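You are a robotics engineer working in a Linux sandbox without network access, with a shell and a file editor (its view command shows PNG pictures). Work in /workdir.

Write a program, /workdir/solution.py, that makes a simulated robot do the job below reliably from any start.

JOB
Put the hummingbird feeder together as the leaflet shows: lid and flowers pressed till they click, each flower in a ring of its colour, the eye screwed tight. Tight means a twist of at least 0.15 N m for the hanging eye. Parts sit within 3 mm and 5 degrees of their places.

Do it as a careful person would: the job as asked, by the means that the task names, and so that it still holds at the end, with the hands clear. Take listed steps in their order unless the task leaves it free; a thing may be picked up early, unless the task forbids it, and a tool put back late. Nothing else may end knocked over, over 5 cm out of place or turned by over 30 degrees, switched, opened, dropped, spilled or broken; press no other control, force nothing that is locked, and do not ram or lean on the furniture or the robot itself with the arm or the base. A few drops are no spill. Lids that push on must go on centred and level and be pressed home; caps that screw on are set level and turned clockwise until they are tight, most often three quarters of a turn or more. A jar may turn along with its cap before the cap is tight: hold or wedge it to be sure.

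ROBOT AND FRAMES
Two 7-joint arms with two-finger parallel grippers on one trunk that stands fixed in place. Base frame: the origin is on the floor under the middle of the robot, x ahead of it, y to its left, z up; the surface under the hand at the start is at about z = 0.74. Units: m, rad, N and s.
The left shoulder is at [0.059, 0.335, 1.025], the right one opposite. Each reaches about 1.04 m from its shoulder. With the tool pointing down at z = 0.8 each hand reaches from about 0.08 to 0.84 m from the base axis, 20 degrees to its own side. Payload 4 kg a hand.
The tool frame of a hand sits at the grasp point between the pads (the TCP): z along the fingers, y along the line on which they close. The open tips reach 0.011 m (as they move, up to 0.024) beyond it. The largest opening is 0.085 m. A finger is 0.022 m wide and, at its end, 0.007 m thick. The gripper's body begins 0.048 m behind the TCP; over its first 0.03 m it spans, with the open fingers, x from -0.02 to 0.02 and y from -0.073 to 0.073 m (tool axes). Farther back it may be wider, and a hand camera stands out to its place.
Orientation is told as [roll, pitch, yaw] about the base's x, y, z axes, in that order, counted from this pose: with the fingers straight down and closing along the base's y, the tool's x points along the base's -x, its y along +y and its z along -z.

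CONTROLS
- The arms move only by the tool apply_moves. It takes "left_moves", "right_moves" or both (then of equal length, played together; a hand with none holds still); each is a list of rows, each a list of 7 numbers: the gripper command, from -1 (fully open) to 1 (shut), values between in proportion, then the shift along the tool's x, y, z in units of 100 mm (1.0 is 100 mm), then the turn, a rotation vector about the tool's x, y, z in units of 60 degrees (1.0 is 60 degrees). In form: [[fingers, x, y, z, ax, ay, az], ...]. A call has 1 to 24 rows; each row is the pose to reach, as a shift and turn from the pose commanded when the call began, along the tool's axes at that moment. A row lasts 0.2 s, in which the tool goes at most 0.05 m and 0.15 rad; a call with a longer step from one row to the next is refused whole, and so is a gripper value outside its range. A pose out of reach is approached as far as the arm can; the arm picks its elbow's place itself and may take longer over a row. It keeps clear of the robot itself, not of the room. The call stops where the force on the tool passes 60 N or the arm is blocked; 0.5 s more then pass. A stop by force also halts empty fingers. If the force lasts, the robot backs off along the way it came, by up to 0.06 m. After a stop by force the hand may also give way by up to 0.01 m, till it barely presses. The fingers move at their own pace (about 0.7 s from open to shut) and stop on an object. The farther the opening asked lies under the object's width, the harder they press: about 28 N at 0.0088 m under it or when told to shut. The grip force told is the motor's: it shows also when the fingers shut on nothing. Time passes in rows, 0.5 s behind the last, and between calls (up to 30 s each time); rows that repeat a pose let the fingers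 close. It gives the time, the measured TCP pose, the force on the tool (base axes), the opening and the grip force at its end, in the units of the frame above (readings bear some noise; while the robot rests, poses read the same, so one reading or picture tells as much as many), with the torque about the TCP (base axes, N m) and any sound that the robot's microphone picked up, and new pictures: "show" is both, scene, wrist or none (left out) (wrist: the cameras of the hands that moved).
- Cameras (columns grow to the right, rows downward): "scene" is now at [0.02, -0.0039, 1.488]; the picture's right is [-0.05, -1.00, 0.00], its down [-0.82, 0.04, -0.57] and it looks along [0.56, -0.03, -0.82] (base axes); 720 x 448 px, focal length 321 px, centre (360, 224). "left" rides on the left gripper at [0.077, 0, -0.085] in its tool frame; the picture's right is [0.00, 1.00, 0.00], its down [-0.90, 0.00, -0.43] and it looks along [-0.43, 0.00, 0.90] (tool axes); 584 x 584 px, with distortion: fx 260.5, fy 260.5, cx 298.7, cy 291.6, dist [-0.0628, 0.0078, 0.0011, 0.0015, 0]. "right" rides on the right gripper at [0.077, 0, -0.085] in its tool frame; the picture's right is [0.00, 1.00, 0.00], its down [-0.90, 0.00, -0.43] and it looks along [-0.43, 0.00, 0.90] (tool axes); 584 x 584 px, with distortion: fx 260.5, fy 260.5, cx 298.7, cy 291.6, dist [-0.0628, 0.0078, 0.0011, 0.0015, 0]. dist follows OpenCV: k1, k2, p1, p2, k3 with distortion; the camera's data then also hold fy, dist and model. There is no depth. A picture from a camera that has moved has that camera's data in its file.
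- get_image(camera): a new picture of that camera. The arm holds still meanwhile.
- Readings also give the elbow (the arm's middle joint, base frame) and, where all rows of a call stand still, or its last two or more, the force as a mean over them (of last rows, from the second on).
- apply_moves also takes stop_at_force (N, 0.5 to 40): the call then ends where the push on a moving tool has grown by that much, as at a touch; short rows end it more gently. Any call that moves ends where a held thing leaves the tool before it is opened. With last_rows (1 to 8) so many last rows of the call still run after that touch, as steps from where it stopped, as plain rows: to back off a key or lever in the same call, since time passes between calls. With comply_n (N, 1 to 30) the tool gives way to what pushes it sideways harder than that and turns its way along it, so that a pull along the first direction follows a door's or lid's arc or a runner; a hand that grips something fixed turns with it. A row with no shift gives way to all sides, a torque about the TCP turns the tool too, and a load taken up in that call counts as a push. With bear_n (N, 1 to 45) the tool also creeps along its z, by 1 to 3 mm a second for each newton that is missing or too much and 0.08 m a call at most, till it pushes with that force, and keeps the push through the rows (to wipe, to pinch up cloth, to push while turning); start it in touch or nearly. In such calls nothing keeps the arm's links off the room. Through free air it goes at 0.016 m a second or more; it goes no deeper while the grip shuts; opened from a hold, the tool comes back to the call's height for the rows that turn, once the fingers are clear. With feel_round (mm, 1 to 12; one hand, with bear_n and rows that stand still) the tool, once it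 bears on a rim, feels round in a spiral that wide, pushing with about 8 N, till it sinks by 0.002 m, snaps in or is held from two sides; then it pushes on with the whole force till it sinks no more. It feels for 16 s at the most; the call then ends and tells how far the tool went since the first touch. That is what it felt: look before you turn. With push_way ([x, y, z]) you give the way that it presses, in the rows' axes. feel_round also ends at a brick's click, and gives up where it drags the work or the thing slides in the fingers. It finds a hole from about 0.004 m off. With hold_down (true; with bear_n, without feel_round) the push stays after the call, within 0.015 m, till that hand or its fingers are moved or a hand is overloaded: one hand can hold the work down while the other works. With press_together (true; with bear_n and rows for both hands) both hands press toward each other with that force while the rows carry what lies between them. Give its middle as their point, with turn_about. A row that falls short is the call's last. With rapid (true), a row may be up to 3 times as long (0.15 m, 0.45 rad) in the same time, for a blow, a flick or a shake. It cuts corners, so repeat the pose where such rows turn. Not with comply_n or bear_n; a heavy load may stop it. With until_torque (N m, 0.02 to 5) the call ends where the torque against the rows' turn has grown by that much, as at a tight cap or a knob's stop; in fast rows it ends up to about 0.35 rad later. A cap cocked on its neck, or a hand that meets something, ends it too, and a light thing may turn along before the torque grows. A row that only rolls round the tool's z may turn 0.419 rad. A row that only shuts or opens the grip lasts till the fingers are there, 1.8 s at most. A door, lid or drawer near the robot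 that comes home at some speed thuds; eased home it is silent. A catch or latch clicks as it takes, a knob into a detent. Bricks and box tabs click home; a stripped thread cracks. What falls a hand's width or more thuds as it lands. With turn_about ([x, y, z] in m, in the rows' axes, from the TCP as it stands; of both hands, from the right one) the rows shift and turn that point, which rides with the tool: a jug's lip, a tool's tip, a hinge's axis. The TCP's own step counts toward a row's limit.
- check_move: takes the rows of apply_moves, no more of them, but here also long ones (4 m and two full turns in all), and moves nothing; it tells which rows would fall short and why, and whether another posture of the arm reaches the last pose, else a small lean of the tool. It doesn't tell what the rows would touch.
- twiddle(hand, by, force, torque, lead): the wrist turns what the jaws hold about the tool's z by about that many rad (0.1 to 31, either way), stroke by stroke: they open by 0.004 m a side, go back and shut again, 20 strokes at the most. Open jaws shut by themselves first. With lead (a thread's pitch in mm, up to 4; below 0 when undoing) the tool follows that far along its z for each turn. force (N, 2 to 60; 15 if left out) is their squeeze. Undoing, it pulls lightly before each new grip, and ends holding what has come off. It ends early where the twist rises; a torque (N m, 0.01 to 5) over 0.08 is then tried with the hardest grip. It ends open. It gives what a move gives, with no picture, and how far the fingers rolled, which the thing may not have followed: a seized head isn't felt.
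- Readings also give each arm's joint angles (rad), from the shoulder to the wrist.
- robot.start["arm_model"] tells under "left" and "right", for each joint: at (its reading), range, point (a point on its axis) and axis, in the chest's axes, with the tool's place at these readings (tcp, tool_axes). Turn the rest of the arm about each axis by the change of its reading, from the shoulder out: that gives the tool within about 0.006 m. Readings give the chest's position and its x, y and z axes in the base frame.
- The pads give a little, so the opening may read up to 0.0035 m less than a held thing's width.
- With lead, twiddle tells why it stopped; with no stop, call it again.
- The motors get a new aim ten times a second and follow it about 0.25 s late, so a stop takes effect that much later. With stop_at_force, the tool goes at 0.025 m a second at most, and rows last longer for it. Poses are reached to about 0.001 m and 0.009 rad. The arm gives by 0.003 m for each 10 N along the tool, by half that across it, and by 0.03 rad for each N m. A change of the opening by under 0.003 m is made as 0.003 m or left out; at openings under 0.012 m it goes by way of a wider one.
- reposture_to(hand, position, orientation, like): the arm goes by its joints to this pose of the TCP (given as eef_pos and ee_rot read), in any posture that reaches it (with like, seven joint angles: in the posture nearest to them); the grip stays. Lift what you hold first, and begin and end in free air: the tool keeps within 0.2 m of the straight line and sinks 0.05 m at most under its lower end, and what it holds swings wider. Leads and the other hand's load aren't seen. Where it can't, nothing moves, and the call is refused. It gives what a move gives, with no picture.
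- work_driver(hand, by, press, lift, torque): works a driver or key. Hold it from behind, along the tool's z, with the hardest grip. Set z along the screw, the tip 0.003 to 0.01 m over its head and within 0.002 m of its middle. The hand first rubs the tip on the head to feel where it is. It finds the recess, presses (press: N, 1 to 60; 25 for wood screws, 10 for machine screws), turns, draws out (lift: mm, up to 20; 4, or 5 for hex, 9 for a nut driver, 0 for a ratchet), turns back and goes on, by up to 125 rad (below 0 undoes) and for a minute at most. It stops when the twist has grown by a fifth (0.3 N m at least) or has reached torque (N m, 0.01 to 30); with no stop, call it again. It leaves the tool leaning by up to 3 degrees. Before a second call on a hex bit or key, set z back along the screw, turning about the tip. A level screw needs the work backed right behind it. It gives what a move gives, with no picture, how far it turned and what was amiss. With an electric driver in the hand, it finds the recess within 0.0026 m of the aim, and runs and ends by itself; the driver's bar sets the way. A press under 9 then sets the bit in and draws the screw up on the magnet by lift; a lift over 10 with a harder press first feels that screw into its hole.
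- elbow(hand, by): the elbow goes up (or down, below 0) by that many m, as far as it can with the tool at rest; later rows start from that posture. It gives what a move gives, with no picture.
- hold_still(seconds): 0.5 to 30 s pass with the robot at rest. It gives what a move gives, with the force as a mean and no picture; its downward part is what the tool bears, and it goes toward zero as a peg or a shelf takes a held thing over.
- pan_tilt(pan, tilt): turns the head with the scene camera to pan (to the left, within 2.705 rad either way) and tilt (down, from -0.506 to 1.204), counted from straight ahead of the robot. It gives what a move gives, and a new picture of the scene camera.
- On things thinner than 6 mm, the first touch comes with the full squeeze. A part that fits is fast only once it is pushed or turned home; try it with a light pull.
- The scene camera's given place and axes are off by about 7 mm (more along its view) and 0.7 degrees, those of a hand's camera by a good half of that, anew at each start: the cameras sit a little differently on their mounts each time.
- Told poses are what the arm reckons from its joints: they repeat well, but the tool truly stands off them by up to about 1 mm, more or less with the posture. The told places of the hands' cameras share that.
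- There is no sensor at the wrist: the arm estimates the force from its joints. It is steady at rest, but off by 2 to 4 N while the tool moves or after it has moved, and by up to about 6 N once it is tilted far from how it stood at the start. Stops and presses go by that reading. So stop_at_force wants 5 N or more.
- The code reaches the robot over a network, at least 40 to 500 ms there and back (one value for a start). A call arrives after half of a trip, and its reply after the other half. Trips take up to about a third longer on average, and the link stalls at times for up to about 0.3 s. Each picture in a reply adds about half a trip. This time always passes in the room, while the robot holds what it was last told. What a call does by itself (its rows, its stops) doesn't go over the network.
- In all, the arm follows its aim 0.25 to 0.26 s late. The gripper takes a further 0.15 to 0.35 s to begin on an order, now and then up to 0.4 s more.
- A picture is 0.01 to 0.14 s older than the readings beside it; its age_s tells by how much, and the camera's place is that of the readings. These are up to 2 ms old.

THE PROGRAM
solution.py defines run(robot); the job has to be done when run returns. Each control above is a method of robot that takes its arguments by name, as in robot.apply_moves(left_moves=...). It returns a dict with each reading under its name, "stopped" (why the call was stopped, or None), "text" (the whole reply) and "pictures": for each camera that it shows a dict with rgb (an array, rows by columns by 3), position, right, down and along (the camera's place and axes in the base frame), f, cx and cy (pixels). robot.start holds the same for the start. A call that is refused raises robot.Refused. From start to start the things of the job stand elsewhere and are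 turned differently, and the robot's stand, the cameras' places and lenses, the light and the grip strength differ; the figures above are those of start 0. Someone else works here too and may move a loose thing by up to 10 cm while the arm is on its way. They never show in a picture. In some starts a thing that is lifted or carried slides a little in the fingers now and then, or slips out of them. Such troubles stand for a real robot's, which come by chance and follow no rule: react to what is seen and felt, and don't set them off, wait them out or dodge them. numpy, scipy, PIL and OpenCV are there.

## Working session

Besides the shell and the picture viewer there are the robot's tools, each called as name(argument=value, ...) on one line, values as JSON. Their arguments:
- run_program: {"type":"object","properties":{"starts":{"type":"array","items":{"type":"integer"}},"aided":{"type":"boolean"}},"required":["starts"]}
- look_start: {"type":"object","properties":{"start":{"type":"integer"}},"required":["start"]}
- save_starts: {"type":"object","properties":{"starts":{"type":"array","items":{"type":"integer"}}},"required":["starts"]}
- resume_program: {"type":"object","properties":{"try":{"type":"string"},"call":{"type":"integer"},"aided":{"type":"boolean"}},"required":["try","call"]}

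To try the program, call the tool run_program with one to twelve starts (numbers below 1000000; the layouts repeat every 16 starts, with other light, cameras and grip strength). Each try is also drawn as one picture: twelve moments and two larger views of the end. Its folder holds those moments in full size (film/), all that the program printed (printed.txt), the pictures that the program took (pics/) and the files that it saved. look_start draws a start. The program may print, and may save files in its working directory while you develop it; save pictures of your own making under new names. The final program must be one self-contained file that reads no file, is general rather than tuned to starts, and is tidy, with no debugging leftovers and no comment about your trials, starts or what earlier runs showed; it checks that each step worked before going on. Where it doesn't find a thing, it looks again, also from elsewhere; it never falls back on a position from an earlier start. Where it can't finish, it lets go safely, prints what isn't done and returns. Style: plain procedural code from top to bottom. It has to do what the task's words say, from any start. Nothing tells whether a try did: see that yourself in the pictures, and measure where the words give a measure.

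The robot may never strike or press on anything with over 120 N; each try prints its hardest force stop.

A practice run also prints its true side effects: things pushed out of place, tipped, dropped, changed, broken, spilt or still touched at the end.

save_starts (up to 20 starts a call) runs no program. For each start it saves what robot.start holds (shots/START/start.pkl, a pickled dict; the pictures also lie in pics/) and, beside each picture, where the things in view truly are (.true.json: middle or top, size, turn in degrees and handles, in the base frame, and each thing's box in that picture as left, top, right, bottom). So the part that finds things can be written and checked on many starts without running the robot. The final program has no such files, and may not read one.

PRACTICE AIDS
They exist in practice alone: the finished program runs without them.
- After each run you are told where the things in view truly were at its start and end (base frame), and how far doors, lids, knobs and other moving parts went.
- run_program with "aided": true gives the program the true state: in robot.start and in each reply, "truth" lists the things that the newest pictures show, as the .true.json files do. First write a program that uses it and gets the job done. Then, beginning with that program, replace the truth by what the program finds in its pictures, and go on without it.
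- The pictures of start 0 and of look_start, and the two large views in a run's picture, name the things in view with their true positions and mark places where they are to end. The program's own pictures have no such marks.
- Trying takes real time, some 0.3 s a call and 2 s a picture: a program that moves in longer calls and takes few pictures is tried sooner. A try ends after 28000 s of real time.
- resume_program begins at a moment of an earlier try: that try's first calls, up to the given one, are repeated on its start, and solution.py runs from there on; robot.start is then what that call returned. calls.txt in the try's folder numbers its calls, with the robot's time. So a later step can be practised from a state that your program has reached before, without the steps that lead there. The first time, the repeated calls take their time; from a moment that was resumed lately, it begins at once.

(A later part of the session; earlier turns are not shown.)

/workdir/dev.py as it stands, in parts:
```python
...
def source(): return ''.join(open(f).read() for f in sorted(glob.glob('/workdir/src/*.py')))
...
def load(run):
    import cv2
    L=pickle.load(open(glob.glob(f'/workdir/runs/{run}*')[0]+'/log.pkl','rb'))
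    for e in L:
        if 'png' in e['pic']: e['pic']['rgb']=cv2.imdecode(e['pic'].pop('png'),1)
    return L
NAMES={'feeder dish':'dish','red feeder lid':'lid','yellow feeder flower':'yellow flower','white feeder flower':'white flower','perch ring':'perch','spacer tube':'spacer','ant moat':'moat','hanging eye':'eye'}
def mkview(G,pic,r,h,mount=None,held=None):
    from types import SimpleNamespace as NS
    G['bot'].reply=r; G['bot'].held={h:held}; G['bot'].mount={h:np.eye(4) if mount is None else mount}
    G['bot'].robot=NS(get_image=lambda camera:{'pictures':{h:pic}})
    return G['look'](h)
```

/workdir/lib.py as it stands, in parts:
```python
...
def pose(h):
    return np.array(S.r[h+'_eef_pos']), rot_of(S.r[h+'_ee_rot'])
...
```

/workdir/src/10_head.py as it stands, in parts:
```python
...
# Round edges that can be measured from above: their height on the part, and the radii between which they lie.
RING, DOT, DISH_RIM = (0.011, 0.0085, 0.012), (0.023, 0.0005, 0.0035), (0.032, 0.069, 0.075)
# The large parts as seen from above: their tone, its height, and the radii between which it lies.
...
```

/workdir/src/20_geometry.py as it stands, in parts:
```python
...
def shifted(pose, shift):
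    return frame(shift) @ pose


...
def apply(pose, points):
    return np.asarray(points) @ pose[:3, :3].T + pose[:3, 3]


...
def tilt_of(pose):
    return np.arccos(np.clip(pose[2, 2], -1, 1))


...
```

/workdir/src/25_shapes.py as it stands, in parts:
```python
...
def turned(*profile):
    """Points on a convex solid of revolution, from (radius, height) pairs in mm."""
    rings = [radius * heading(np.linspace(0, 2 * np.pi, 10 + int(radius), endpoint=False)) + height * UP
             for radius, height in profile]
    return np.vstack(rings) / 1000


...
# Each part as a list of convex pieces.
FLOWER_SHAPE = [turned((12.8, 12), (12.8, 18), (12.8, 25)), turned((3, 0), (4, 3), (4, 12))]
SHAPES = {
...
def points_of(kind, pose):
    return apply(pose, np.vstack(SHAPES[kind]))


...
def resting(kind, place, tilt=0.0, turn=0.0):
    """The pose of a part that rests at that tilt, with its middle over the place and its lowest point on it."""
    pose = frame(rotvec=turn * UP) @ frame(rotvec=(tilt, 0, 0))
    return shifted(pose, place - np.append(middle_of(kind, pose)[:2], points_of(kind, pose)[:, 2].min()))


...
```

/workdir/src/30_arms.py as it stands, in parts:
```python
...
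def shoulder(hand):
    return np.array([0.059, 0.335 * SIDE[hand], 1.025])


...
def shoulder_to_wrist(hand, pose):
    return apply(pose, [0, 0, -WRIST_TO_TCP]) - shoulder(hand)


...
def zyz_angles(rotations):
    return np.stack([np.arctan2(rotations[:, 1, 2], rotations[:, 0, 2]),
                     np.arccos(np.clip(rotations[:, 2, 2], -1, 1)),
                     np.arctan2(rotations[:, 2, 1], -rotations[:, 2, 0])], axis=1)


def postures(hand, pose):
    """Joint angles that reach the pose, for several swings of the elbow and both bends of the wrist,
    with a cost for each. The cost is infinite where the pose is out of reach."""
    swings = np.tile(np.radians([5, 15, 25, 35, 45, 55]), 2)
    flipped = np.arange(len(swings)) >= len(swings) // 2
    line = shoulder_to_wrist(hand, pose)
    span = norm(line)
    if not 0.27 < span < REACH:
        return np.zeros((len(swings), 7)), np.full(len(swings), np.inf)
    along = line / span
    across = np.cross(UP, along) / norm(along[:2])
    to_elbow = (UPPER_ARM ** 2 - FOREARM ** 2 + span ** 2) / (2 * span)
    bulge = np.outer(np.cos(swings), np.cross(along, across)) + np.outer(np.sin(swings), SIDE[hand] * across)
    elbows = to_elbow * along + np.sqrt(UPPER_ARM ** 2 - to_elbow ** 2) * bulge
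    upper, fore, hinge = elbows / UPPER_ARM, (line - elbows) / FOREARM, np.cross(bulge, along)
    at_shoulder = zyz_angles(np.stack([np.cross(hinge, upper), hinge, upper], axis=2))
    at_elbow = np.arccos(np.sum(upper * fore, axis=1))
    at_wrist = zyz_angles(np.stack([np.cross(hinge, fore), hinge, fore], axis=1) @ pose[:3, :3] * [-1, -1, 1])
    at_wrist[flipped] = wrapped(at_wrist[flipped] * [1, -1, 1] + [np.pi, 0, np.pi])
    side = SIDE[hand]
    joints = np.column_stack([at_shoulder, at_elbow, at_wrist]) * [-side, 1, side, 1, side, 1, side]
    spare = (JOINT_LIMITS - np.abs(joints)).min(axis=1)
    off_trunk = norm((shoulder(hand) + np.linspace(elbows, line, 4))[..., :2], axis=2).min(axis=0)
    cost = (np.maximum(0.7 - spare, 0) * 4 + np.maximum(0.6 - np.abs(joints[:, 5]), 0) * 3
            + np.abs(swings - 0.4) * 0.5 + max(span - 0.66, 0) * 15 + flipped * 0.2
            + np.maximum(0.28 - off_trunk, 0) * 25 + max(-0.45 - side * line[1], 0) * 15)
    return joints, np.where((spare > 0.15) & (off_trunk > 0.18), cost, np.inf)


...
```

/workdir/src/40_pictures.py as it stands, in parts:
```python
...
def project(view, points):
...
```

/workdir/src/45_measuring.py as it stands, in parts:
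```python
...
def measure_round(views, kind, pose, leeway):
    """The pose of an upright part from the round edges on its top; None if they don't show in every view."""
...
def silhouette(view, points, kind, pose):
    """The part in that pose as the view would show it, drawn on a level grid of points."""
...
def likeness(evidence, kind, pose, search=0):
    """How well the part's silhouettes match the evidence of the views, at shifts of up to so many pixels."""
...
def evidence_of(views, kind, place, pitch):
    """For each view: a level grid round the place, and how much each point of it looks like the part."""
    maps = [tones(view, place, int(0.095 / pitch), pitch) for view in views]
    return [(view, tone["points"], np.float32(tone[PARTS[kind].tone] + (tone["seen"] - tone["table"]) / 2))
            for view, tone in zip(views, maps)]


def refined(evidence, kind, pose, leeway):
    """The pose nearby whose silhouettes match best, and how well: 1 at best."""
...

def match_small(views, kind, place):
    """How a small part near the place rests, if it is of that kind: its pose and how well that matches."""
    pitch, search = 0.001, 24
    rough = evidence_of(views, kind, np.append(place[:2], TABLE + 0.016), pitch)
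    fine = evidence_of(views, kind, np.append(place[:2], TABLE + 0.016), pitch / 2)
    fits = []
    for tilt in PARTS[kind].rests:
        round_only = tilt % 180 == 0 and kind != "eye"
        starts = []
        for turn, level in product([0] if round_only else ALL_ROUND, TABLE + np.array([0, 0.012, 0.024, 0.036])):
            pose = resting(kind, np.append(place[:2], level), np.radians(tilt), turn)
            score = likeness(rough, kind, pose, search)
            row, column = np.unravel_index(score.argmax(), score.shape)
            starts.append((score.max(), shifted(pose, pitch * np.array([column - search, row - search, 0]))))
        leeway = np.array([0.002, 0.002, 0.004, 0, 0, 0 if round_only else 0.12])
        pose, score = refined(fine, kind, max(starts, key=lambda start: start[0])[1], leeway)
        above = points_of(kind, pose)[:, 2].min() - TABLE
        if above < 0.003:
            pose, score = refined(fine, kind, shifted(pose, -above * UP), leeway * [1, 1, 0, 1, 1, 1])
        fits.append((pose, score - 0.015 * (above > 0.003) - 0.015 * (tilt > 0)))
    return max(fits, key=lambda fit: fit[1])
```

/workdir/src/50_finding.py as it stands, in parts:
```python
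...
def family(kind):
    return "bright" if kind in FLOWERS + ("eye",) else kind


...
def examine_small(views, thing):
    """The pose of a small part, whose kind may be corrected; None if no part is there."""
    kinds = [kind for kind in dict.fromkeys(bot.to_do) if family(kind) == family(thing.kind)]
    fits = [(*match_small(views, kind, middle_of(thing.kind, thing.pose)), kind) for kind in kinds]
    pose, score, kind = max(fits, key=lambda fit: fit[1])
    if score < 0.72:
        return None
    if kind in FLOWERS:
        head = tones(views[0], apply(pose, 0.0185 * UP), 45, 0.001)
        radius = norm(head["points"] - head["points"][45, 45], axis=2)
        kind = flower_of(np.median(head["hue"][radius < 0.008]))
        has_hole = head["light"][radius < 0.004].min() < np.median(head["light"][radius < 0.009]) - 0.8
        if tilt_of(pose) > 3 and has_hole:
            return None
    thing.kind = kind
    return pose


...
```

run_program(starts=[0], aided=true)

```text
start 0: the program ran to its end; ended at 375 s after 169 calls; force stops 0; side effects: hum flower2 is still touched; picture: runs/024_start0/film.png
truly, at the start (base frame, m): feeder dish middle [0.507, 0.003, 0.8], turned -112.0 degrees; perch ring middle [0.556, -0.292, 0.746], turned -13.0 degrees; spacer tube middle [0.72, 0.039, 0.757], turned -150.0 degrees; ant moat middle [0.758, -0.244, 0.752], turned 132.0 degrees; red feeder lid middle [0.423, 0.205, 0.752], turned -12.0 degrees; yellow feeder flower middle [0.707, -0.045, 0.752], turned -5.0 degrees; white feeder flower middle [0.62, 0.186, 0.752], turned -42.0 degrees; yellow feeder flower middle [0.652, -0.054, 0.752], turned 109.0 degrees; white feeder flower middle [0.57, 0.258, 0.752], turned 76.0 degrees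; yellow feeder flower middle [0.659, 0.313, 0.752], turned 57.0 degrees; white feeder flower middle [0.742, -0.16, 0.752], turned -108.0 degrees; hanging eye middle [0.501, -0.127, 0.749], turned -176.0 degrees; flower rack middle [0.71, 0.17, 0.748], turned -90.0 degrees; thumb nut middle [0.6, -0.5, 0.747], turned -90.0 degrees; leaflet middle [0.929, -0.04, 0.873], turned -90.0 degrees
truly, at the end (base frame, m): feeder dish middle [0.509, 0.002, 0.8], turned -112.0 degrees; perch ring middle [0.556, -0.292, 0.746], turned -13.0 degrees; spacer tube middle [0.72, 0.039, 0.757], turned -150.0 degrees; ant moat middle [0.758, -0.244, 0.752], turned 132.0 degrees; red feeder lid middle [0.509, 0.002, 0.778], turned 120.0 degrees; yellow feeder flower middle [0.707, -0.045, 0.752], turned -5.0 degrees; white feeder flower middle [0.62, 0.186, 0.752], turned -42.0 degrees; yellow feeder flower middle [0.299, -0.42, 1.018], turned -122.0 degrees; white feeder flower middle [0.57, 0.258, 0.752], turned 76.0 degrees; yellow feeder flower middle [0.659, 0.313, 0.752], turned 57.0 degrees; white feeder flower middle [0.742, -0.16, 0.752], turned -108.0 degrees; hanging eye middle [0.501, -0.127, 0.749], turned -176.0 degrees; lamp crown middle [0.5, -0.525, 0.776], turned -90.0 degrees; thumb nut middle [0.6, -0.5, 0.747], turned -90.0 degrees
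4949, -0.0007, 0.8009] F [-5.1, 0.5, -1.1] w 0.0267 28.5 {'stop_at_force': 20} stopped in row 5 (left hand): the force on the tool changed by as much as was asked; the commanded pose now lies on the row's line {'heard': 'snap'}
The lid is in place.
== #95 t=248 yellow flower
  mount right [ 0.8 -0.9  2.2] [-2.8  1.8  2. ]
     match yellow flower 0.910 tilt 53 z 0.7488
     match white flower 0.848 tilt 53 z 0.7513
     match eye 0.868 tilt 0 z 0.7400
  examine True yellow flower at [ 0.6559 -0.0529  0.7592] tilt 53 turn -58.6 | err [3.9 1.1 7.2] true tilt 0 yaw 109.0
  pick right b-148 l-14
  again yellow flower at [ 0.6565 -0.0514  0.7592] tilt 53 turn -58.6 | err [4.5 2.6 7.2] true tilt 0 yaw 109.0
  width 0.0257
      REFUSED reposture_to it found no way there; nothing moved
      REFUSED reposture_to it found no way there; nothing moved
      REFUSED reposture_to it found no way there; nothing moved
      REFUSED reposture_to it found no way there; nothing moved
      REFUSED reposture_to it found no way there; nothing moved
      REFUSED reposture_to it found no way there; nothing moved
      REFUSED reposture_to it found no way there; nothing moved
      REFUSED reposture_to it found no way there; nothing moved
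      REFUSED reposture_to it found no way there; nothing moved
While fitting the yellow flower: the right arm finds no way there.
      REFUSED reposture_to it found no way there; nothing moved
      REFUSED reposture_to it found no way there; nothing moved
While making room: the right arm finds no way there.
== #159 t=370 yellow flower
      REFUSED reposture_to it found no way there; nothing moved
      REFUSED reposture_to it found no way there; nothing moved
      REFUSED reposture_to it found no way there; nothing moved
      REFUSED reposture_to it found no way there; nothing moved
      REFUSED reposture_to it found no way there; nothing moved
      REFUSED reposture_to it found no way there; nothing moved
      REFUSED reposture_to it found no way there; nothing moved
      REFUSED reposture_to it found no way there; nothing moved
While fitting the yellow flower: the right arm finds no way there.
      REFUSED reposture_to it found no way there; nothing moved
      REFUSED reposture_to it found no way there; nothing moved
While making room: the right arm finds no way there.
Not done: yellow flower, yellow flower, yellow flower, white flower, white flower, white flower, perch, spacer, moat, eye.
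cpu 11.882981547 clock 369.5 calls 169
```

```bash
cd /workdir && cut -c1-330 runs/024*/printed.txt | head -32; cat sheet.py; python -c "
exec(open('dev.py').read())
for i,e in enumerate(load('024')): print(i,e['n'],e['tag'],e['h'])" | tail -22
```

```text
== #0 t=0 lid
  survey [('dish', 0.51, 0.01), ('lid', 0.42, 0.21), ('perch', 0.56, -0.29), ('eye', 0.5, -0.13), ('spacer', 0.5, -0.44), ('yellow flower', 0.65, -0.05), ('white flower', 0.74, -0.16), ('moat', 0.76, -0.24), ('white flower', 0.62, 0.19), ('yellow flower', 0.7, -0.04), ('spacer', 0.71, 0.05), ('white flower', 0.76, 0.47), ('yello
  mount left [ 4.7 -1.1 -7.2] [-6.5 -2.2 -2. ]
   dish at [0.5058 0.0036 0.8   ] tilt 0 turn 0.0 | err [-1.2  0.6  0. ] true tilt 0 yaw -112.0
  examine True dish at [0.5058 0.0036 0.8   ] tilt 0 turn 0.0 | err [-1.2  0.6  0. ] true tilt 0 yaw -112.0
  examine True lid at [0.4224 0.2053 0.7521] tilt 0 turn 107.4 | err [-0.6  0.3  0.1] true tilt 0 yaw -12.0
  pick left b-117 l38
     round 1 lid at [0.4228 0.2058 0.7521] tilt 0 turn 107.4 | err [-0.2  0.8  0.1] true tilt 0 yaw -12.0
  again lid at [0.4228 0.2058 0.7521] tilt 0 turn 107.4 | err [-0.2  0.8  0.1] true tilt 0 yaw -12.0
  width 0.0267
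      REFUSED reposture_to it found no way there; nothing moved
  held lid at [ 0.4859 -0.2227  0.894 ] tilt 0 turn -119.8 | err [-1.1  0.3  0. ] true tilt 0 yaw 120.0 moved [0.9 1.  0. ]
   dish at [0.5063 0.004  0.8   ] tilt 0 turn 0.0 | err [-0.7  1.   0. ] true tilt 0 yaw -112.0
  aim left b14 l38 dish at [0.5058 0.0036 0.8   ] tilt 0 turn 0.0 | err [-1.2  0.6  0. ] true tilt 0 yaw -112.0
    #85 225.1 apply l p [0.4947, -0.001, 0.8055] F [-4.9, 1.6, 0.9] w 0.0267 27.6 {'stop_at_force': 7} stopped in row 23 (left hand): the force on the tool changed by as much as was asked; the commanded pose now lies on the row's lin 
  thread above 1.6
    #86 227.2 apply l p [0.4949, -0.0007, 0.8009] F [-5.1, 0.5, -1.1] w 0.0267 28.5 {'stop_at_force': 20} stopped in row 5 (left hand): the force on the tool changed by as much as was asked; the commanded pose now lies on the row's line {'heard': 'snap'}
The lid is in place.
== #95 t=248 yellow flower
  mount right [ 0.8 -0.9  2.2] [-2.8  1.8  2. ]
     match yellow flower 0.910 tilt 53 z 0.7488
     match white flower 0.848 tilt 53 z 0.7513
     match eye 0.868 tilt 0 z 0.7400
  examine True yellow flower at [ 0.6559 -0.0529  0.7592] tilt 53 turn -58.6 | err [3.9 1.1 7.2] true tilt 0 yaw 109.0
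  pick right b-148 l-14
  again yellow flower at [ 0.6565 -0.0514  0.7592] tilt 53 turn -58.6 | err [4.5 2.6 7.2] true tilt 0 yaw 109.0
  width 0.0257
      REFUSED reposture_to it found no way there; nothing moved
      REFUSED reposture_to it found no way there; nothing moved
      REFUSED reposture_to it found no way there; nothing moved
      REFUSED reposture_to it found no way there; nothing moved
      REFUSED reposture_to it found no way there; nothing moved
import sys,cv2,numpy as np
from dev import load
L=load(sys.argv[1])
idx=eval(sys.argv[2]) if len(sys.argv)>2 else range(len(L))
ims=[]
for i in idx:
    e=L[i]; im=e['pic']['rgb'][...,::-1]
    if e['h']=='scene': im=cv2.resize(im[40:332,214:506],(584,584),interpolation=cv2.INTER_CUBIC)
    else: im=im[::-1,::-1].copy()
    cv2.putText(im,f"{i} #{e['n']} {e['h'][0]} {e['tag']}",(5,575),0,0.7,(255,255,0),2); ims.append(im)
n=4 if len(ims)>9 else 3 if len(ims)>4 else 2
while len(ims)%n: ims.append(ims[0]*0)
o=np.vstack([np.hstack(ims[i:i+n]) for i in range(0,len(ims),n)])
if n>=3: o=cv2.resize(o,None,fx=2.4/n,fy=2.4/n,interpolation=cv2.INTER_AREA)
cv2.imwrite('pics/a.png',o)
11 44 calibrate left
12 47 calibrate left
13 51 calibrate left
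14 55 examine dish left
15 57 examine dish left
16 61 examine lid left
17 63 examine lid left
18 69 again lid left
19 79 aim lid left
20 93 confirm lid left
21 95 confirm lid left
22 101 calibrate right
23 105 calibrate right
24 109 calibrate right
25 112 calibrate right
26 116 calibrate right
27 120 calibrate right
28 123 calibrate right
29 127 calibrate right
30 131 examine yellow flower right
31 133 examine yellow flower right
32 139 again yellow flower right
```

View /workdir/runs/024_start0/film.png

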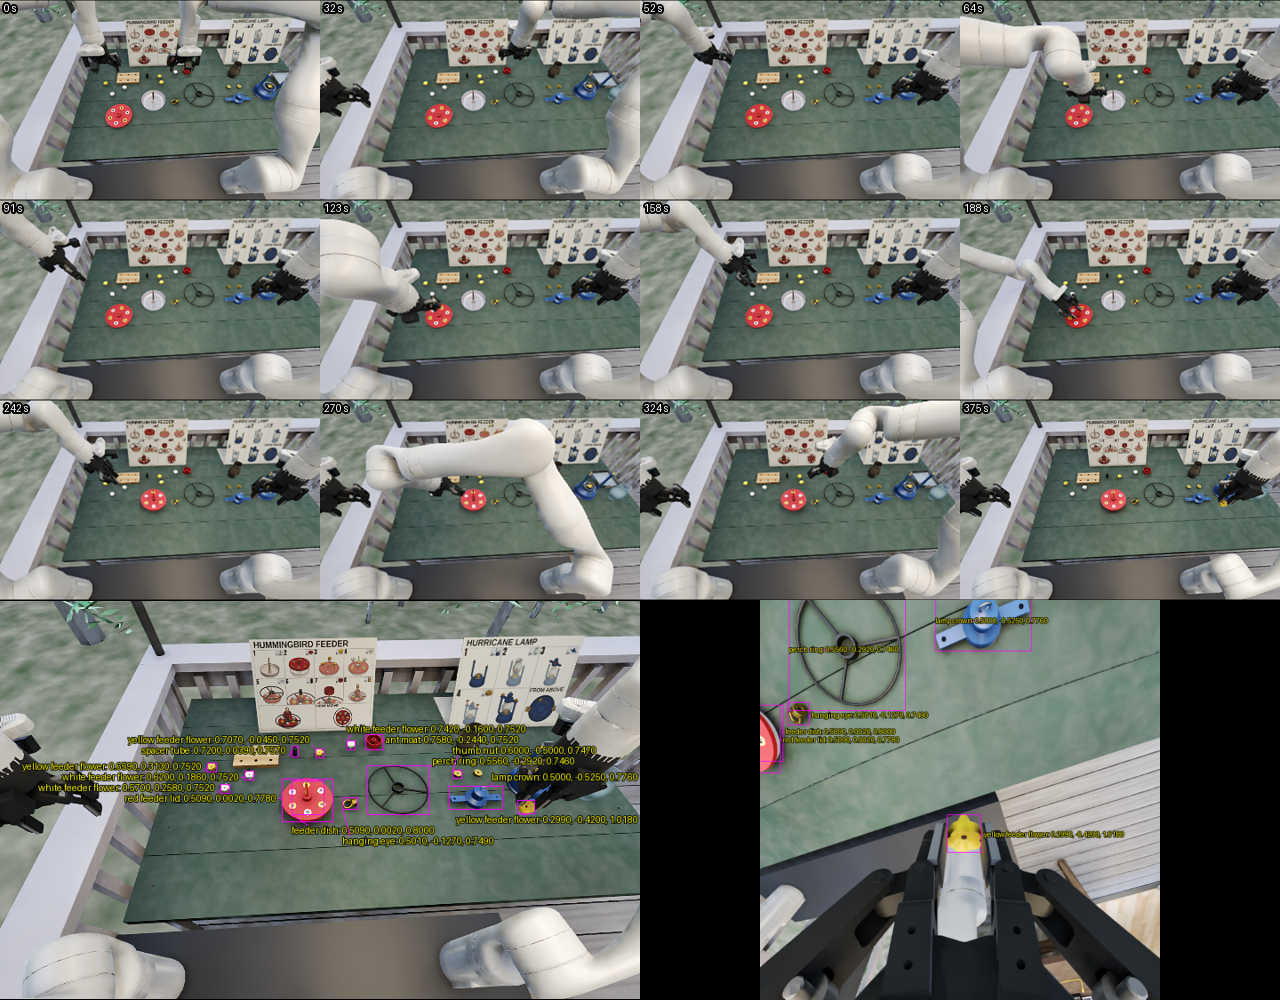

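```bash
cd /workdir && python -c "
exec(open('dev.py').read())
for i,e in enumerate(load('024')): print(i,e['n'],e['tag'],e['h'],e['r'][e['h']+'_joint angles'],e['r'][e['h']+'_eef_pos'])" | tail -28; python sheet.py 024 "[19,20,21,30,31,32]"; sed -n '133,170p' runs/024*/calls.txt | tr '\n' ';'
```

```text
5 22 survey left [-0.216, 0.326, -1.297, 1.977, 0.744, 1.016, -1.426] [0.3767, 0.1004, 0.9937]
6 25 calibrate left [-0.883, 0.724, -0.754, 1.775, -0.182, 1.075, 2.049] [0.4417, 0.312, 0.9097]
7 29 calibrate left [-0.536, 0.492, -0.995, 1.874, 0.375, 0.995, 1.133] [0.4286, 0.2353, 0.9327]
8 33 calibrate left [-1.134, 0.349, -1.309, 1.742, 0.157, 1.073, 0.653] [0.4656, 0.31, 1.0511]
9 36 calibrate left [-0.916, 0.536, -0.932, 2.232, -0.564, 0.454, 1.831] [0.4219, 0.2131, 0.9102]
10 40 calibrate left [0.752, 0.579, -0.569, 1.939, 1.042, 1.229, -2.489] [0.3863, 0.0671, 0.91]
11 44 calibrate left [-1.098, 0.353, -2.292, 2.063, 0.579, 1.307, -1.527] [0.2775, 0.1833, 1.051]
12 47 calibrate left [-0.211, 0.468, -0.955, 1.885, 0.553, 1.063, -2.054] [0.4104, 0.1835, 0.933]
13 51 calibrate left [0.717, 0.639, -0.508, 1.798, -2.339, -1.403, 0.464] [0.3718, 0.1146, 0.91]
14 55 examine dish left [-0.541, 0.588, -0.86, 1.871, 0.019, 0.709, 1.227] [0.4813, 0.1789, 0.9148]
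15 57 examine dish left [-0.113, 0.637, -0.728, 1.714, 0.066, 0.663, 0.934] [0.5016, 0.0402, 0.9141]
16 61 examine lid left [-1.086, 0.588, -0.887, 1.892, 0.012, 0.962, 1.792] [0.4186, 0.3789, 0.9143]
17 63 examine lid left [-0.787, 0.518, -0.915, 2.005, -0.066, 0.763, 1.532] [0.4228, 0.24, 0.9159]
18 69 again lid left [-0.555, 0.867, -0.684, 1.784, -0.117, 0.958, 2.117] [0.4274, 0.2146, 0.8385]
19 79 aim lid left [0.965, 1.084, -0.721, 0.887, 1.304, 1.531, -1.871] [0.4747, -0.2265, 0.92]
20 93 confirm lid left [-0.543, 0.6, -0.874, 1.868, 0.03, 0.703, 1.218] [0.4828, 0.174, 0.915]
21 95 confirm lid left [-0.117, 0.644, -0.742, 1.71, 0.072, 0.661, 0.929] [0.5013, 0.0352, 0.9157]
22 101 calibrate right [0.918, 0.899, -0.524, 1.246, 0.977, 1.564, -2.351] [0.428, 0.0768, 0.9106]
23 105 calibrate right [0.546, 0.696, -0.382, 1.279, 0.37, 1.225, -1.726] [0.4861, 0.0244, 0.9326]
24 109 calibrate right [0.555, 0.59, -0.737, 1.218, 0.653, 1.342, -1.138] [0.4442, 0.0958, 1.0508]
25 112 calibrate right [-0.038, 0.654, -0.974, 2.073, 1.799, 0.517, -1.599] [0.5012, 0.0018, 0.9105]
26 116 calibrate right [-0.646, 0.817, -1.412, 2.313, 1.873, 0.651, -1.386] [0.4824, -0.1385, 0.9101]
27 120 calibrate right [-0.567, 0.368, -1.201, 1.689, 0.204, 1.059, 0.504] [0.446, -0.1309, 1.051]
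28 123 calibrate right [0.227, 0.74, -0.602, 1.271, 0.318, 1.215, 1.25] [0.5195, -0.0205, 0.9334]
29 127 calibrate right [-0.162, 0.929, -0.578, 1.22, -0.225, 1.262, 1.887] [0.5552, -0.0896, 0.91]
30 131 examine yellow flower right [-0.188, 0.459, -0.831, 2.046, 0.902, 0.461, -0.831] [0.4967, -0.1239, 0.9153]
31 133 examine yellow flower right [-0.047, 0.738, -0.819, 1.592, 0.915, 0.693, -0.698] [0.6226, -0.0641, 0.9148]
32 139 again yellow flower right [-0.016, 1.005, -0.92, 1.321, -2.22, -0.977, -0.466] [0.6424, -0.0612, 0.8446]
133 333.2 s apply_moves;134 345.0 s reposture_to;135 346.4 s apply_moves;136 348.3 s apply_moves;137 349.7 s apply_moves;138 350.1 s get_image;139 351.5 s apply_moves;140 352.7 s apply_moves;141 354.0 s apply_moves;142 356.6 s apply_moves;143 358.2 s apply_moves;144 359.9 s apply_moves;145 361.6 s apply_moves;146 363.2 s apply_moves;147 369.5 s apply_moves;
```

View /workdir/pics/a.png

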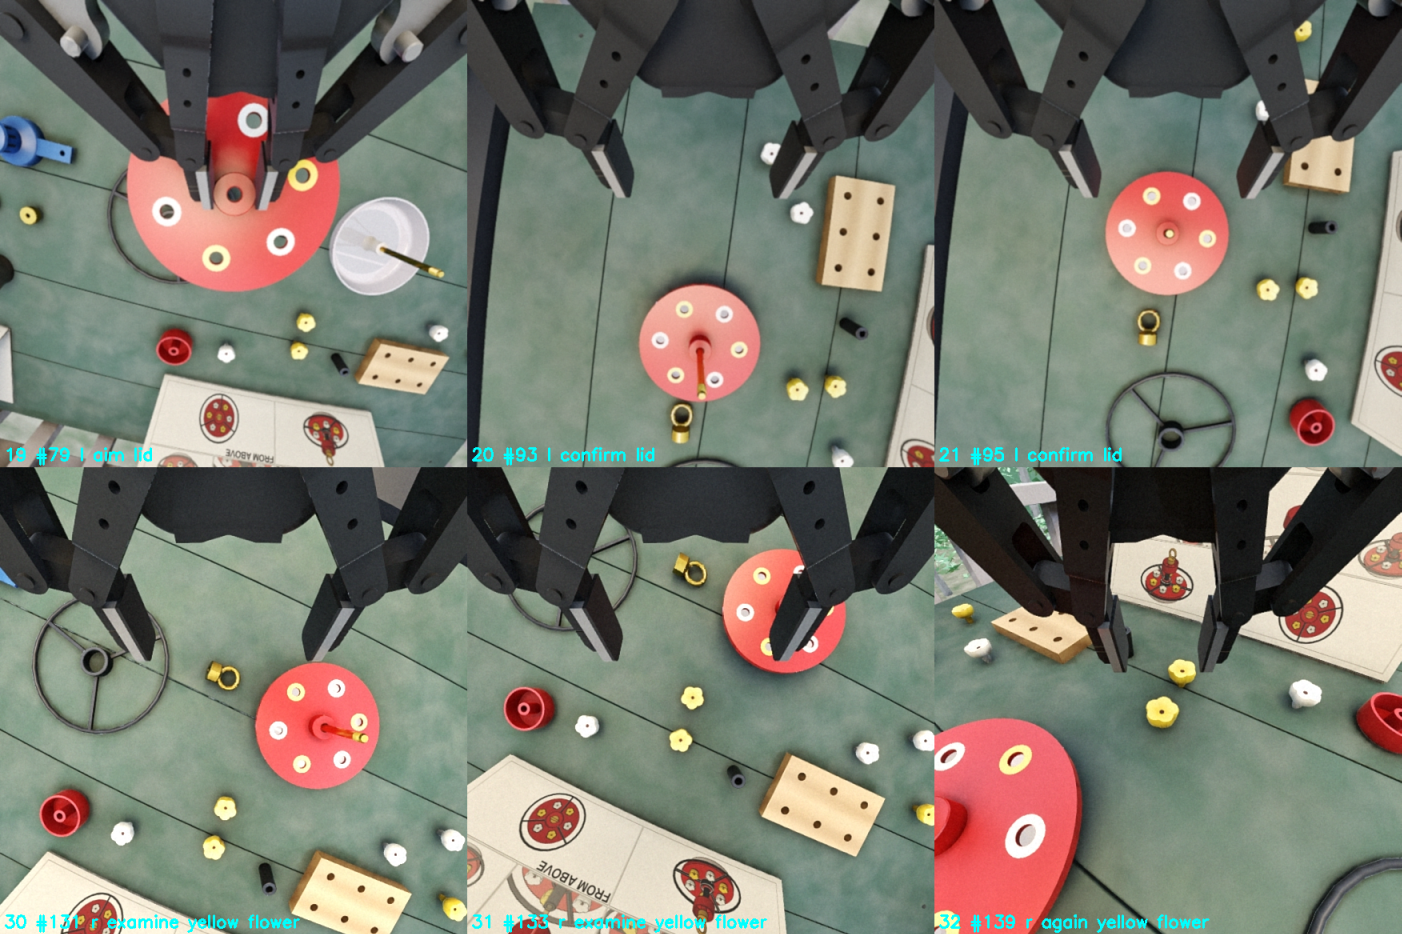

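```bash
cd /workdir && cat > t_crop.py <<'E'
import sys
exec(open('dev.py').read()); exec(source())
L=load(sys.argv[1]); G=globals(); ims=[]
for i in eval(sys.argv[2]):
    e=L[i]; v=mkview(G,e['pic'],e['r'],e['h'],e['mount'])
    for t in e['truth']:
        if NAMES.get(t['name']) in eval(sys.argv[3]):
            c=np.array(t['centre']); p=project(v,c); d=norm(c-v.pose[:3,3]); r=0.028/d*260
            if not (r<p[0]<584-r and r<p[1]<584-r): continue
            M=np.array([[-r/100,0,p[0]+r],[0,-r/100,p[1]+r]])
            ims.append(cv2.warpAffine(e['pic']['rgb'],M,(200,200),flags=cv2.INTER_CUBIC|cv2.WARP_INVERSE_MAP)[...,::-1].copy())
            cv2.putText(ims[-1],f"{i} t{t['tilt']}",(2,14),0,0.5,(255,255,0),1)
n=7
while len(ims)%n: ims.append(ims[0]*0)
cv2.imwrite('pics/a.png',np.vstack([np.hstack(ims[i:i+n]) for i in range(0,len(ims),n)]))
E
python t_crop.py 024 "[30,31,32,18]" "FLOWERS+('eye','spacer','moat')"
```

```text
(no output)
```

View /workdir/pics/a.png

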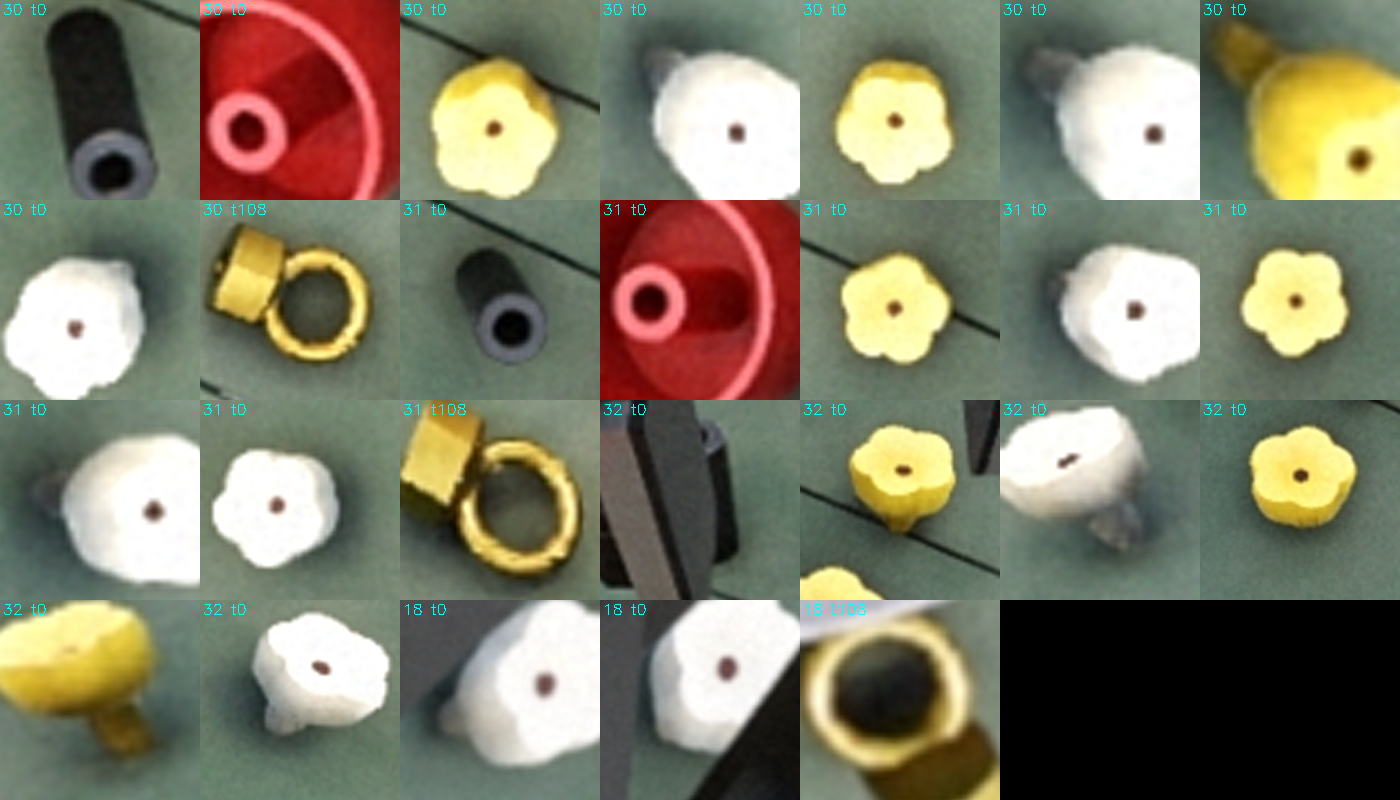

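```bash
cd /workdir && cat > t_shape.py <<'E'
exec(open('dev.py').read()); exec(source())
L=load('024'); G=globals()
V={i:mkview(G,L[i]['pic'],L[i]['r'],L[i]['h'],L[i]['mount']) for i in (20,21,30,31,32)}
cases=[]
for t in L[30]['truth']:
    k=NAMES.get(t['name'])
    if k in FLOWERS+('spacer','moat'):
        c=np.array(t['centre']); p=measure_round([V[31],V[30]],k,resting(k,np.append(c[:2],TABLE)),np.array([.02,.02,.02,0,0,0]))
        print(k,c,None if p is None else ((p[:3,3]-[*c[:2],TABLE])*1000).round(1))
        if p is not None and k in FLOWERS:
            p[2,3]=TABLE
            for i in (30,31,32):
                q=project(V[i],c)
                if 40<q[0]<544 and 40<q[1]<400: cases.append((k,p,evidence_of([V[i]],k,c,0.0005)))
def f(x):
    sh=[turned((x[0],x[1]),(x[2],x[3]),(x[4],x[5])),turned((x[6],0),(x[7],3),(x[7],12))]
    for k in FLOWERS: SHAPES[k]=sh
    return np.array([likeness(e,k,p).max() for k,p,e in cases])
x0=np.array([12.8,12,12.8,18,12.8,25,3,4]); print(f(x0))
r=minimize(lambda x:-f(x).mean(),x0,method='Nelder-Mead',options=dict(initial_simplex=x0+np.vstack([np.eye(8),np.zeros(8)])*1.5,maxfev=500))
print(r.x,f(r.x))
ims=[]
for k,p,e in cases:
    v,pts,sh=e[0]; d=silhouette(v,pts,k,p); ims.append(np.dstack([sh/1.5,sh/1.5,d*.7])[130:250,130:250])
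while len(ims)%7: ims.append(ims[0]*0)
cv2.imwrite('pics/a.png',cv2.resize(np.vstack([np.hstack(ims[i:i+7]) for i in range(0,len(ims),7)])*255,None,fx=1.6,fy=1.6))
E
python t_shape.py
```

```text
spacer [0.72  0.039 0.757] [ 0.8 -0.3 -0.6]
moat [ 0.758 -0.244  0.752] [ 0.5 -1.1  1.2]
yellow flower [ 0.707 -0.045  0.752] [ 0.8 -0.6 -1.8]
white flower [0.62  0.186 0.752] [-0.   0.4 -1.9]
yellow flower [ 0.652 -0.054  0.752] [ 0.8 -0.9 -1.4]
white flower [0.57  0.258 0.752] [ 0.   0.9 -1.8]
yellow flower [0.659 0.313 0.752] [ 0.7  1.  -2.1]
white flower [ 0.742 -0.16   0.752] [ 0.3 -0.6 -0.5]
[0.9023 0.8891 0.8178 0.8791 0.8691 0.7484 0.9291 0.8841 0.8244 0.7925 0.8448 0.8582 0.798 ]
[ 9.8094 13.2546 14.1834 20.6165 14.2605 25.1013  2.3225  3.8969] [0.9174 0.9377 0.8527 0.9388 0.9438 0.864  0.9401 0.9647 0.9325 0.8531 0.9374 0.9363 0.8889][ WARN:0@4.584] global loadsave.cpp:1063 imwrite_ Unsupported depth image for selected encoder is fallbacked to CV_8U.
```

View /workdir/pics/a.png

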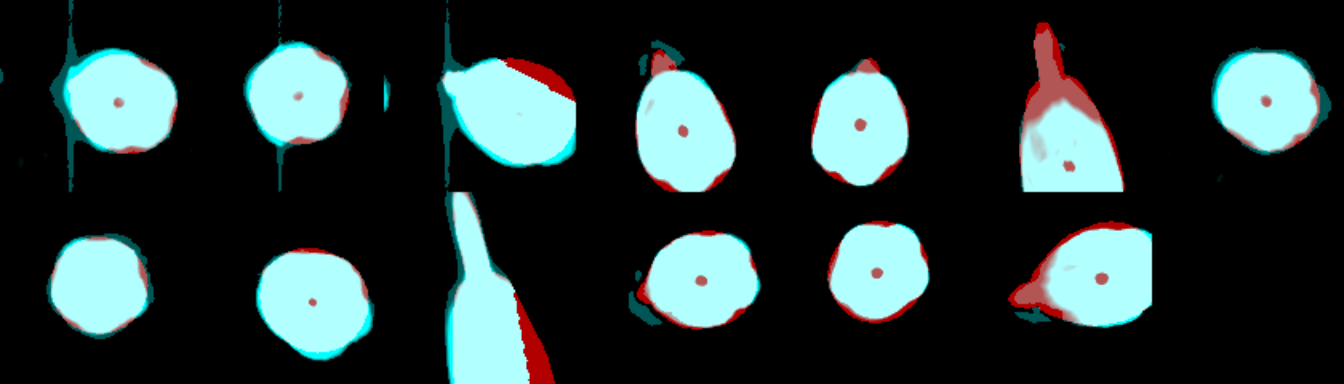

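```bash
cd /workdir && cat > ed.py <<'E'
def sub(f,a,b):
    import glob
    f=glob.glob(f'/workdir/src/{f}*')[0] if f[0].isdigit() else f
    s=open(f).read(); assert s.count(a)==1,(f,s.count(a),a); open(f,'w').write(s.replace(a,b))
def func(f,name,new):
    import glob,re
    f=glob.glob(f'/workdir/src/{f}*')[0]
    s=open(f).read(); m=re.search(r'^def '+name+r'\(.*?(?=^def |^# -----|\Z)',s,re.S|re.M); assert m,name
    tail='\n\n\n' if m.group(0).endswith('\n\n\n') else '\n'
    open(f,'w').write(s[:m.start()]+(new.strip('\n')+tail if new.strip() else '')+s[m.end():])
E
python - <<'E'
from ed import *
sub('10','(0.023, 0.0005, 0.0035)','(0.0215, 0.0005, 0.0035)')
sub('25','[turned((12.8, 12), (12.8, 18), (12.8, 25)), turned((3, 0), (4, 3), (4, 12))]','[turned((10, 12.5), (13.7, 19), (13.7, 25)), turned((2.5, 0), (4, 3), (4, 12))]')
func('30','postures','''
def postures(hand, pose):
    """Joint angles that reach the pose, for several swings of the elbow, with a cost for each: infinite where the
    pose is out of reach. The wrist always bends the same way, since it can't be flipped over with a load."""
    swings = np.radians([5, 15, 25, 35, 45, 55])
    line = shoulder_to_wrist(hand, pose)
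    span = norm(line)
    if not 0.27 < span < REACH:
        return np.zeros((len(swings), 7)), np.full(len(swings), np.inf)
    along = line / span
    across = np.cross(UP, along) / norm(along[:2])
    to_elbow = (UPPER_ARM ** 2 - FOREARM ** 2 + span ** 2) / (2 * span)
    bulge = np.outer(np.cos(swings), np.cross(along, across)) + np.outer(np.sin(swings), SIDE[hand] * across)
    elbows = to_elbow * along + np.sqrt(UPPER_ARM ** 2 - to_elbow ** 2) * bulge
    upper, fore, hinge = elbows / UPPER_ARM, (line - elbows) / FOREARM, np.cross(bulge, along)
    at_shoulder = zyz_angles(np.stack([np.cross(hinge, upper), hinge, upper], axis=2))
    at_elbow = np.arccos(np.sum(upper * fore, axis=1))
    at_wrist = zyz_angles(np.stack([np.cross(hinge, fore), hinge, fore], axis=1) @ pose[:3, :3] * [-1, -1, 1])
    side = SIDE[hand]
    joints = np.column_stack([at_shoulder, at_elbow, at_wrist]) * [-side, 1, side, 1, side, 1, side]
    spare = (JOINT_LIMITS - np.abs(joints)).min(axis=1)
    off_trunk = norm((shoulder(hand) + np.linspace(elbows, line, 4))[..., :2], axis=2).min(axis=0)
    cost = (np.maximum(0.7 - spare, 0) * 4 + np.maximum(0.6 - joints[:, 5], 0) * 3 + np.abs(swings - 0.4) * 0.5
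            + max(span - 0.66, 0) * 15 + np.maximum(0.28 - off_trunk, 0) * 25 + max(-0.45 - side * line[1], 0) * 15)
    return joints, np.where((spare > 0.15) & (off_trunk > 0.18), cost, np.inf)
''')
func('45','match_small','''
def match_small(views, kind, place):
    """How a small part near the place rests, if it is of that kind: its pose and how well that matches.
    A part that stands upright has to show the round mark on its top."""
    pitch, search = 0.001, 24
    rough = evidence_of(views, kind, np.append(place[:2], TABLE + 0.016), pitch)
    fine = evidence_of(views, kind, np.append(place[:2], TABLE + 0.016), pitch / 2)
    fits = []
    for tilt in PARTS[kind].rests:
        round_only = tilt % 180 == 0 and kind != "eye"
        starts = []
        for turn, level in product([0] if round_only else ALL_ROUND, TABLE + np.array([0, 0.012, 0.024, 0.036])):
            pose = resting(kind, np.append(place[:2], level), np.radians(tilt), turn)
            score = likeness(rough, kind, pose, search)
            row, column = np.unravel_index(score.argmax(), score.shape)
            starts.append((score.max(), shifted(pose, pitch * np.array([column - search, row - search, 0]))))
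        leeway = np.array([0.002, 0.002, 0.004, 0, 0, 0 if round_only else 0.12])
        pose, score = refined(fine, kind, max(starts, key=lambda start: start[0])[1], leeway)
        if tilt == 0 and PARTS[kind].mark:
            marked = measure_round(views, kind, pose, np.array([0.02, 0.02, 0.02, 0, 0, 0]))
            if marked is not None and marked[2, 3] > TABLE - 0.0035:
                pose, score = marked, likeness(fine, kind, marked).max() + 0.08
            else:
                score -= 0.08
        above = points_of(kind, pose)[:, 2].min() - TABLE
        if above < 0.003 and (tilt > 0 or not PARTS[kind].mark):
            pose, score = refined(fine, kind, shifted(pose, -above * UP), leeway * [1, 1, 0, 1, 1, 1])
        fits.append((pose, score - 0.03 * (above > 0.007)))
    return max(fits, key=lambda fit: fit[1])
''')
E
cat > t_match.py <<'E'
import sys
exec(open('dev.py').read()); exec(source())
G=globals()
L=load(sys.argv[1])
for i,e in enumerate(L[:-1]):
    if e['tag'].startswith(('examine','confirm')) and L[i+1]['tag']==e['tag'] and L[i+1]['n']==e['n']+2:
        V=[mkview(G,x['pic'],x['r'],x['h'],x['mount']) for x in (L[i+1],e)]
        for t in L[i+1]['truth']:
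            k=NAMES.get(t['name']); c=np.array(t['centre'])
            if k and k not in LARGE and norm((c-V[0].pose[:3,3])[:2])<float(sys.argv[2]) and c[2]<0.77:
                s=f"{i} {k:14s} t{t['tilt']:3d} off {norm((c-V[0].pose[:3,3])[:2]):.2f}"
                for kk in [x for x in PARTS if family(x)==family(k)]:
                    p,sc=match_small(V,kk,c+[.005,-.004,0])
                    m=apply(p,np.array([0,0,np.vstack(SHAPES[kk])[:,2].max()/2]))
                    s+=f" | {kk[:5]} {sc:.3f} t{np.degrees(tilt_of(p)):.0f} {((m-c)*1000).round(1)}"
                print(s)
E
time python t_match.py 024 0.2; python t_plan.py "[0,3]" 2>&1 | tail -30
```

```text
14 yellow flower  t  0 off 0.16 | yello 1.008 t0 [-1.5  0.2  1.7] | white 0.965 t0 [-1.6  0.3  1.9] | eye 0.749 t108 [ -4.  -12.8   6.7]
14 eye            t108 off 0.13 | yello 0.809 t53 [ -1.  -20.7   0.5] | white 0.754 t180 [-2.3 -3.7 27.6] | eye 0.911 t108 [-2.1 -0.3  1. ]
16 white flower   t  0 off 0.16 | yello 0.916 t0 [-1.   0.2  1.6] | white 0.927 t0 [-1.1  0.2  1.8] | eye 0.743 t0 [ 6.2 -3.9 11.5]
20 yellow flower  t  0 off 0.16 | yello 1.002 t0 [-1.3 -0.1  1.8] | white 0.955 t0 [-1.1 -0.2  1.7] | eye 0.785 t108 [ -2.  -14.7   3.3]
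20 eye            t108 off 0.13 | yello 0.813 t53 [ -0.7 -20.9   0.5] | white 0.742 t180 [-1.6 -4.2 27.3] | eye 0.902 t108 [-1.8 -0.5  1. ]
30 spacer         t  0 off 0.11 | space 0.922 t0 [ 0.8 -0.3 -0.2]
30 yellow flower  t  0 off 0.05 | yello 1.004 t0 [ 0.8 -0.7  0.2] | white 0.917 t0 [ 0.7 -0.7  0.4] | eye 0.848 t0 [-0.2 -1.2 24.2]
30 yellow flower  t  0 off 0.00 | yello 1.024 t0 [ 0.7 -0.9  0.7] | white 0.943 t0 [ 0.8 -0.8  0.4] | eye 0.867 t0 [ 0.  -1.4 11.5]
30 white flower   t  0 off 0.14 | yello 0.997 t0 [ 0.2 -0.5  1.5] | white 1.022 t0 [ 0.2 -0.5  1.5] | eye 0.765 t0 [ 0.7 -0.4 21.7]
30 eye            t108 off 0.17 | yello 0.360 t180 [-0.2  6.7  3.5] | white 0.439 t180 [0.7 7.2 3.5] | eye 0.541 t108 [ 0.7 -0.9  1. ]
layout 0 [0.507 0.003]
  lid            [0.42 0.2 ] l pick b-117 l 38 0.1 0.9 | place b   8 l 38 0.2 0.2  t 0.7
  yellow flower  [ 0.65 -0.05] r pick b   3 l 20 0.1 0.0 | place b  23 l 20 0.5 0.1  t 1.6
  yellow flower  [ 0.71 -0.05] l pick b  10 l 38 0.1 0.4 | place b -96 l 38 0.1 0.7  t 1.1
  yellow flower  [0.66 0.31] l pick b-123 l  0 0.4 0.0 | place b -21 l  0 0.4 0.3  t 0.8
  white flower   [ 0.74 -0.16] r pick b -18 l 38 0.1 0.0 | place b  98 l 38 0.1 0.7  t 1.7
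  white flower   [0.62 0.19] l pick b   3 l 20 0.1 0.0 | place b  -6 l 20 0.2 0.2  t 1.2
  white flower   [0.57 0.26] l pick b  45 l 20 0.1 0.1 | place b-126 l 20 0.3 0.6  t 0.7
  perch          [ 0.56 -0.29] r pick b -43 l 38 0.8 0.2 | place b  68 l 38 1.2 11.1  t 0.1
  spacer         [0.72 0.04] l pick b  14 l 38 0.1 0.1 | place b   8 l 38 0.2 0.3  t 1.2
  moat           [ 0.76 -0.24] r pick b -17 l 38 0.1 0.0 | place b -21 l 38 0.1 0.3  t 0.7
  eye            [ 0.5  -0.15] r pick b -86 l  0 0.2 0.0 | pass [0.  0.9 0.4] 0.0 0.0 | place b  38 l  0 3.1 0.2  t 0.5
layout 3 [0.508 0.119]
  lid            [0.41 0.31] l pick b  73 l 38 1.4 0.5 | place b  47 l 38 0.3 0.2  t 0.7
  yellow flower  [0.63 0.14] l pick b -39 l 20 0.2 0.1 | place b  32 l 20 0.1 0.1  t 1.6
  yellow flower  [0.68 0.01] l pick b  16 l 38 0.1 0.2 | place b -87 l 38 0.2 0.6  t 1.0
  yellow flower  [0.63 0.28] l pick b 101 l  0 0.3 0.0 | place b -27 l  0 0.2 0.0  t 0.7
  white flower   [0.71 0.11] l pick b  -3 l 20 0.1 0.0 | place b  77 l 20 0.5 0.3  t 1.5
  white flower   [0.64 0.09] l pick b   0 l 20 0.1 0.0 | place b-132 l 20 0.3 0.6  t 1.3
  white flower   [0.8  0.27] l pick b   0 l 20 0.2 0.0 | place b -12 l 20 1.2 0.0  t 0.6
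  perch          [ 0.46 -0.17] l pick b -85 l 38 0.7 1.4 | place b  62 l 38 0.6 10.9  t 0.2
  spacer         [0.68 0.15] l pick b  14 l 38 0.1 0.0 | place b  32 l 38 0.3 0.2  t 1.3
  moat           [ 0.67 -0.2 ] r pick b -26 l 38 0.1 0.1 | place b   2 l 38 0.1 0.7  t 0.8
  eye            [ 0.72 -0.3 ] r pick b-116 l  0 1.0 0.0 | pass [0.  0.9 0.4] 0.0 0.0 | place b  17 l  0 3.0 0.0  t 0.5
real	0m23.340s
user	0m23.362s
sys	0m0.166s
```

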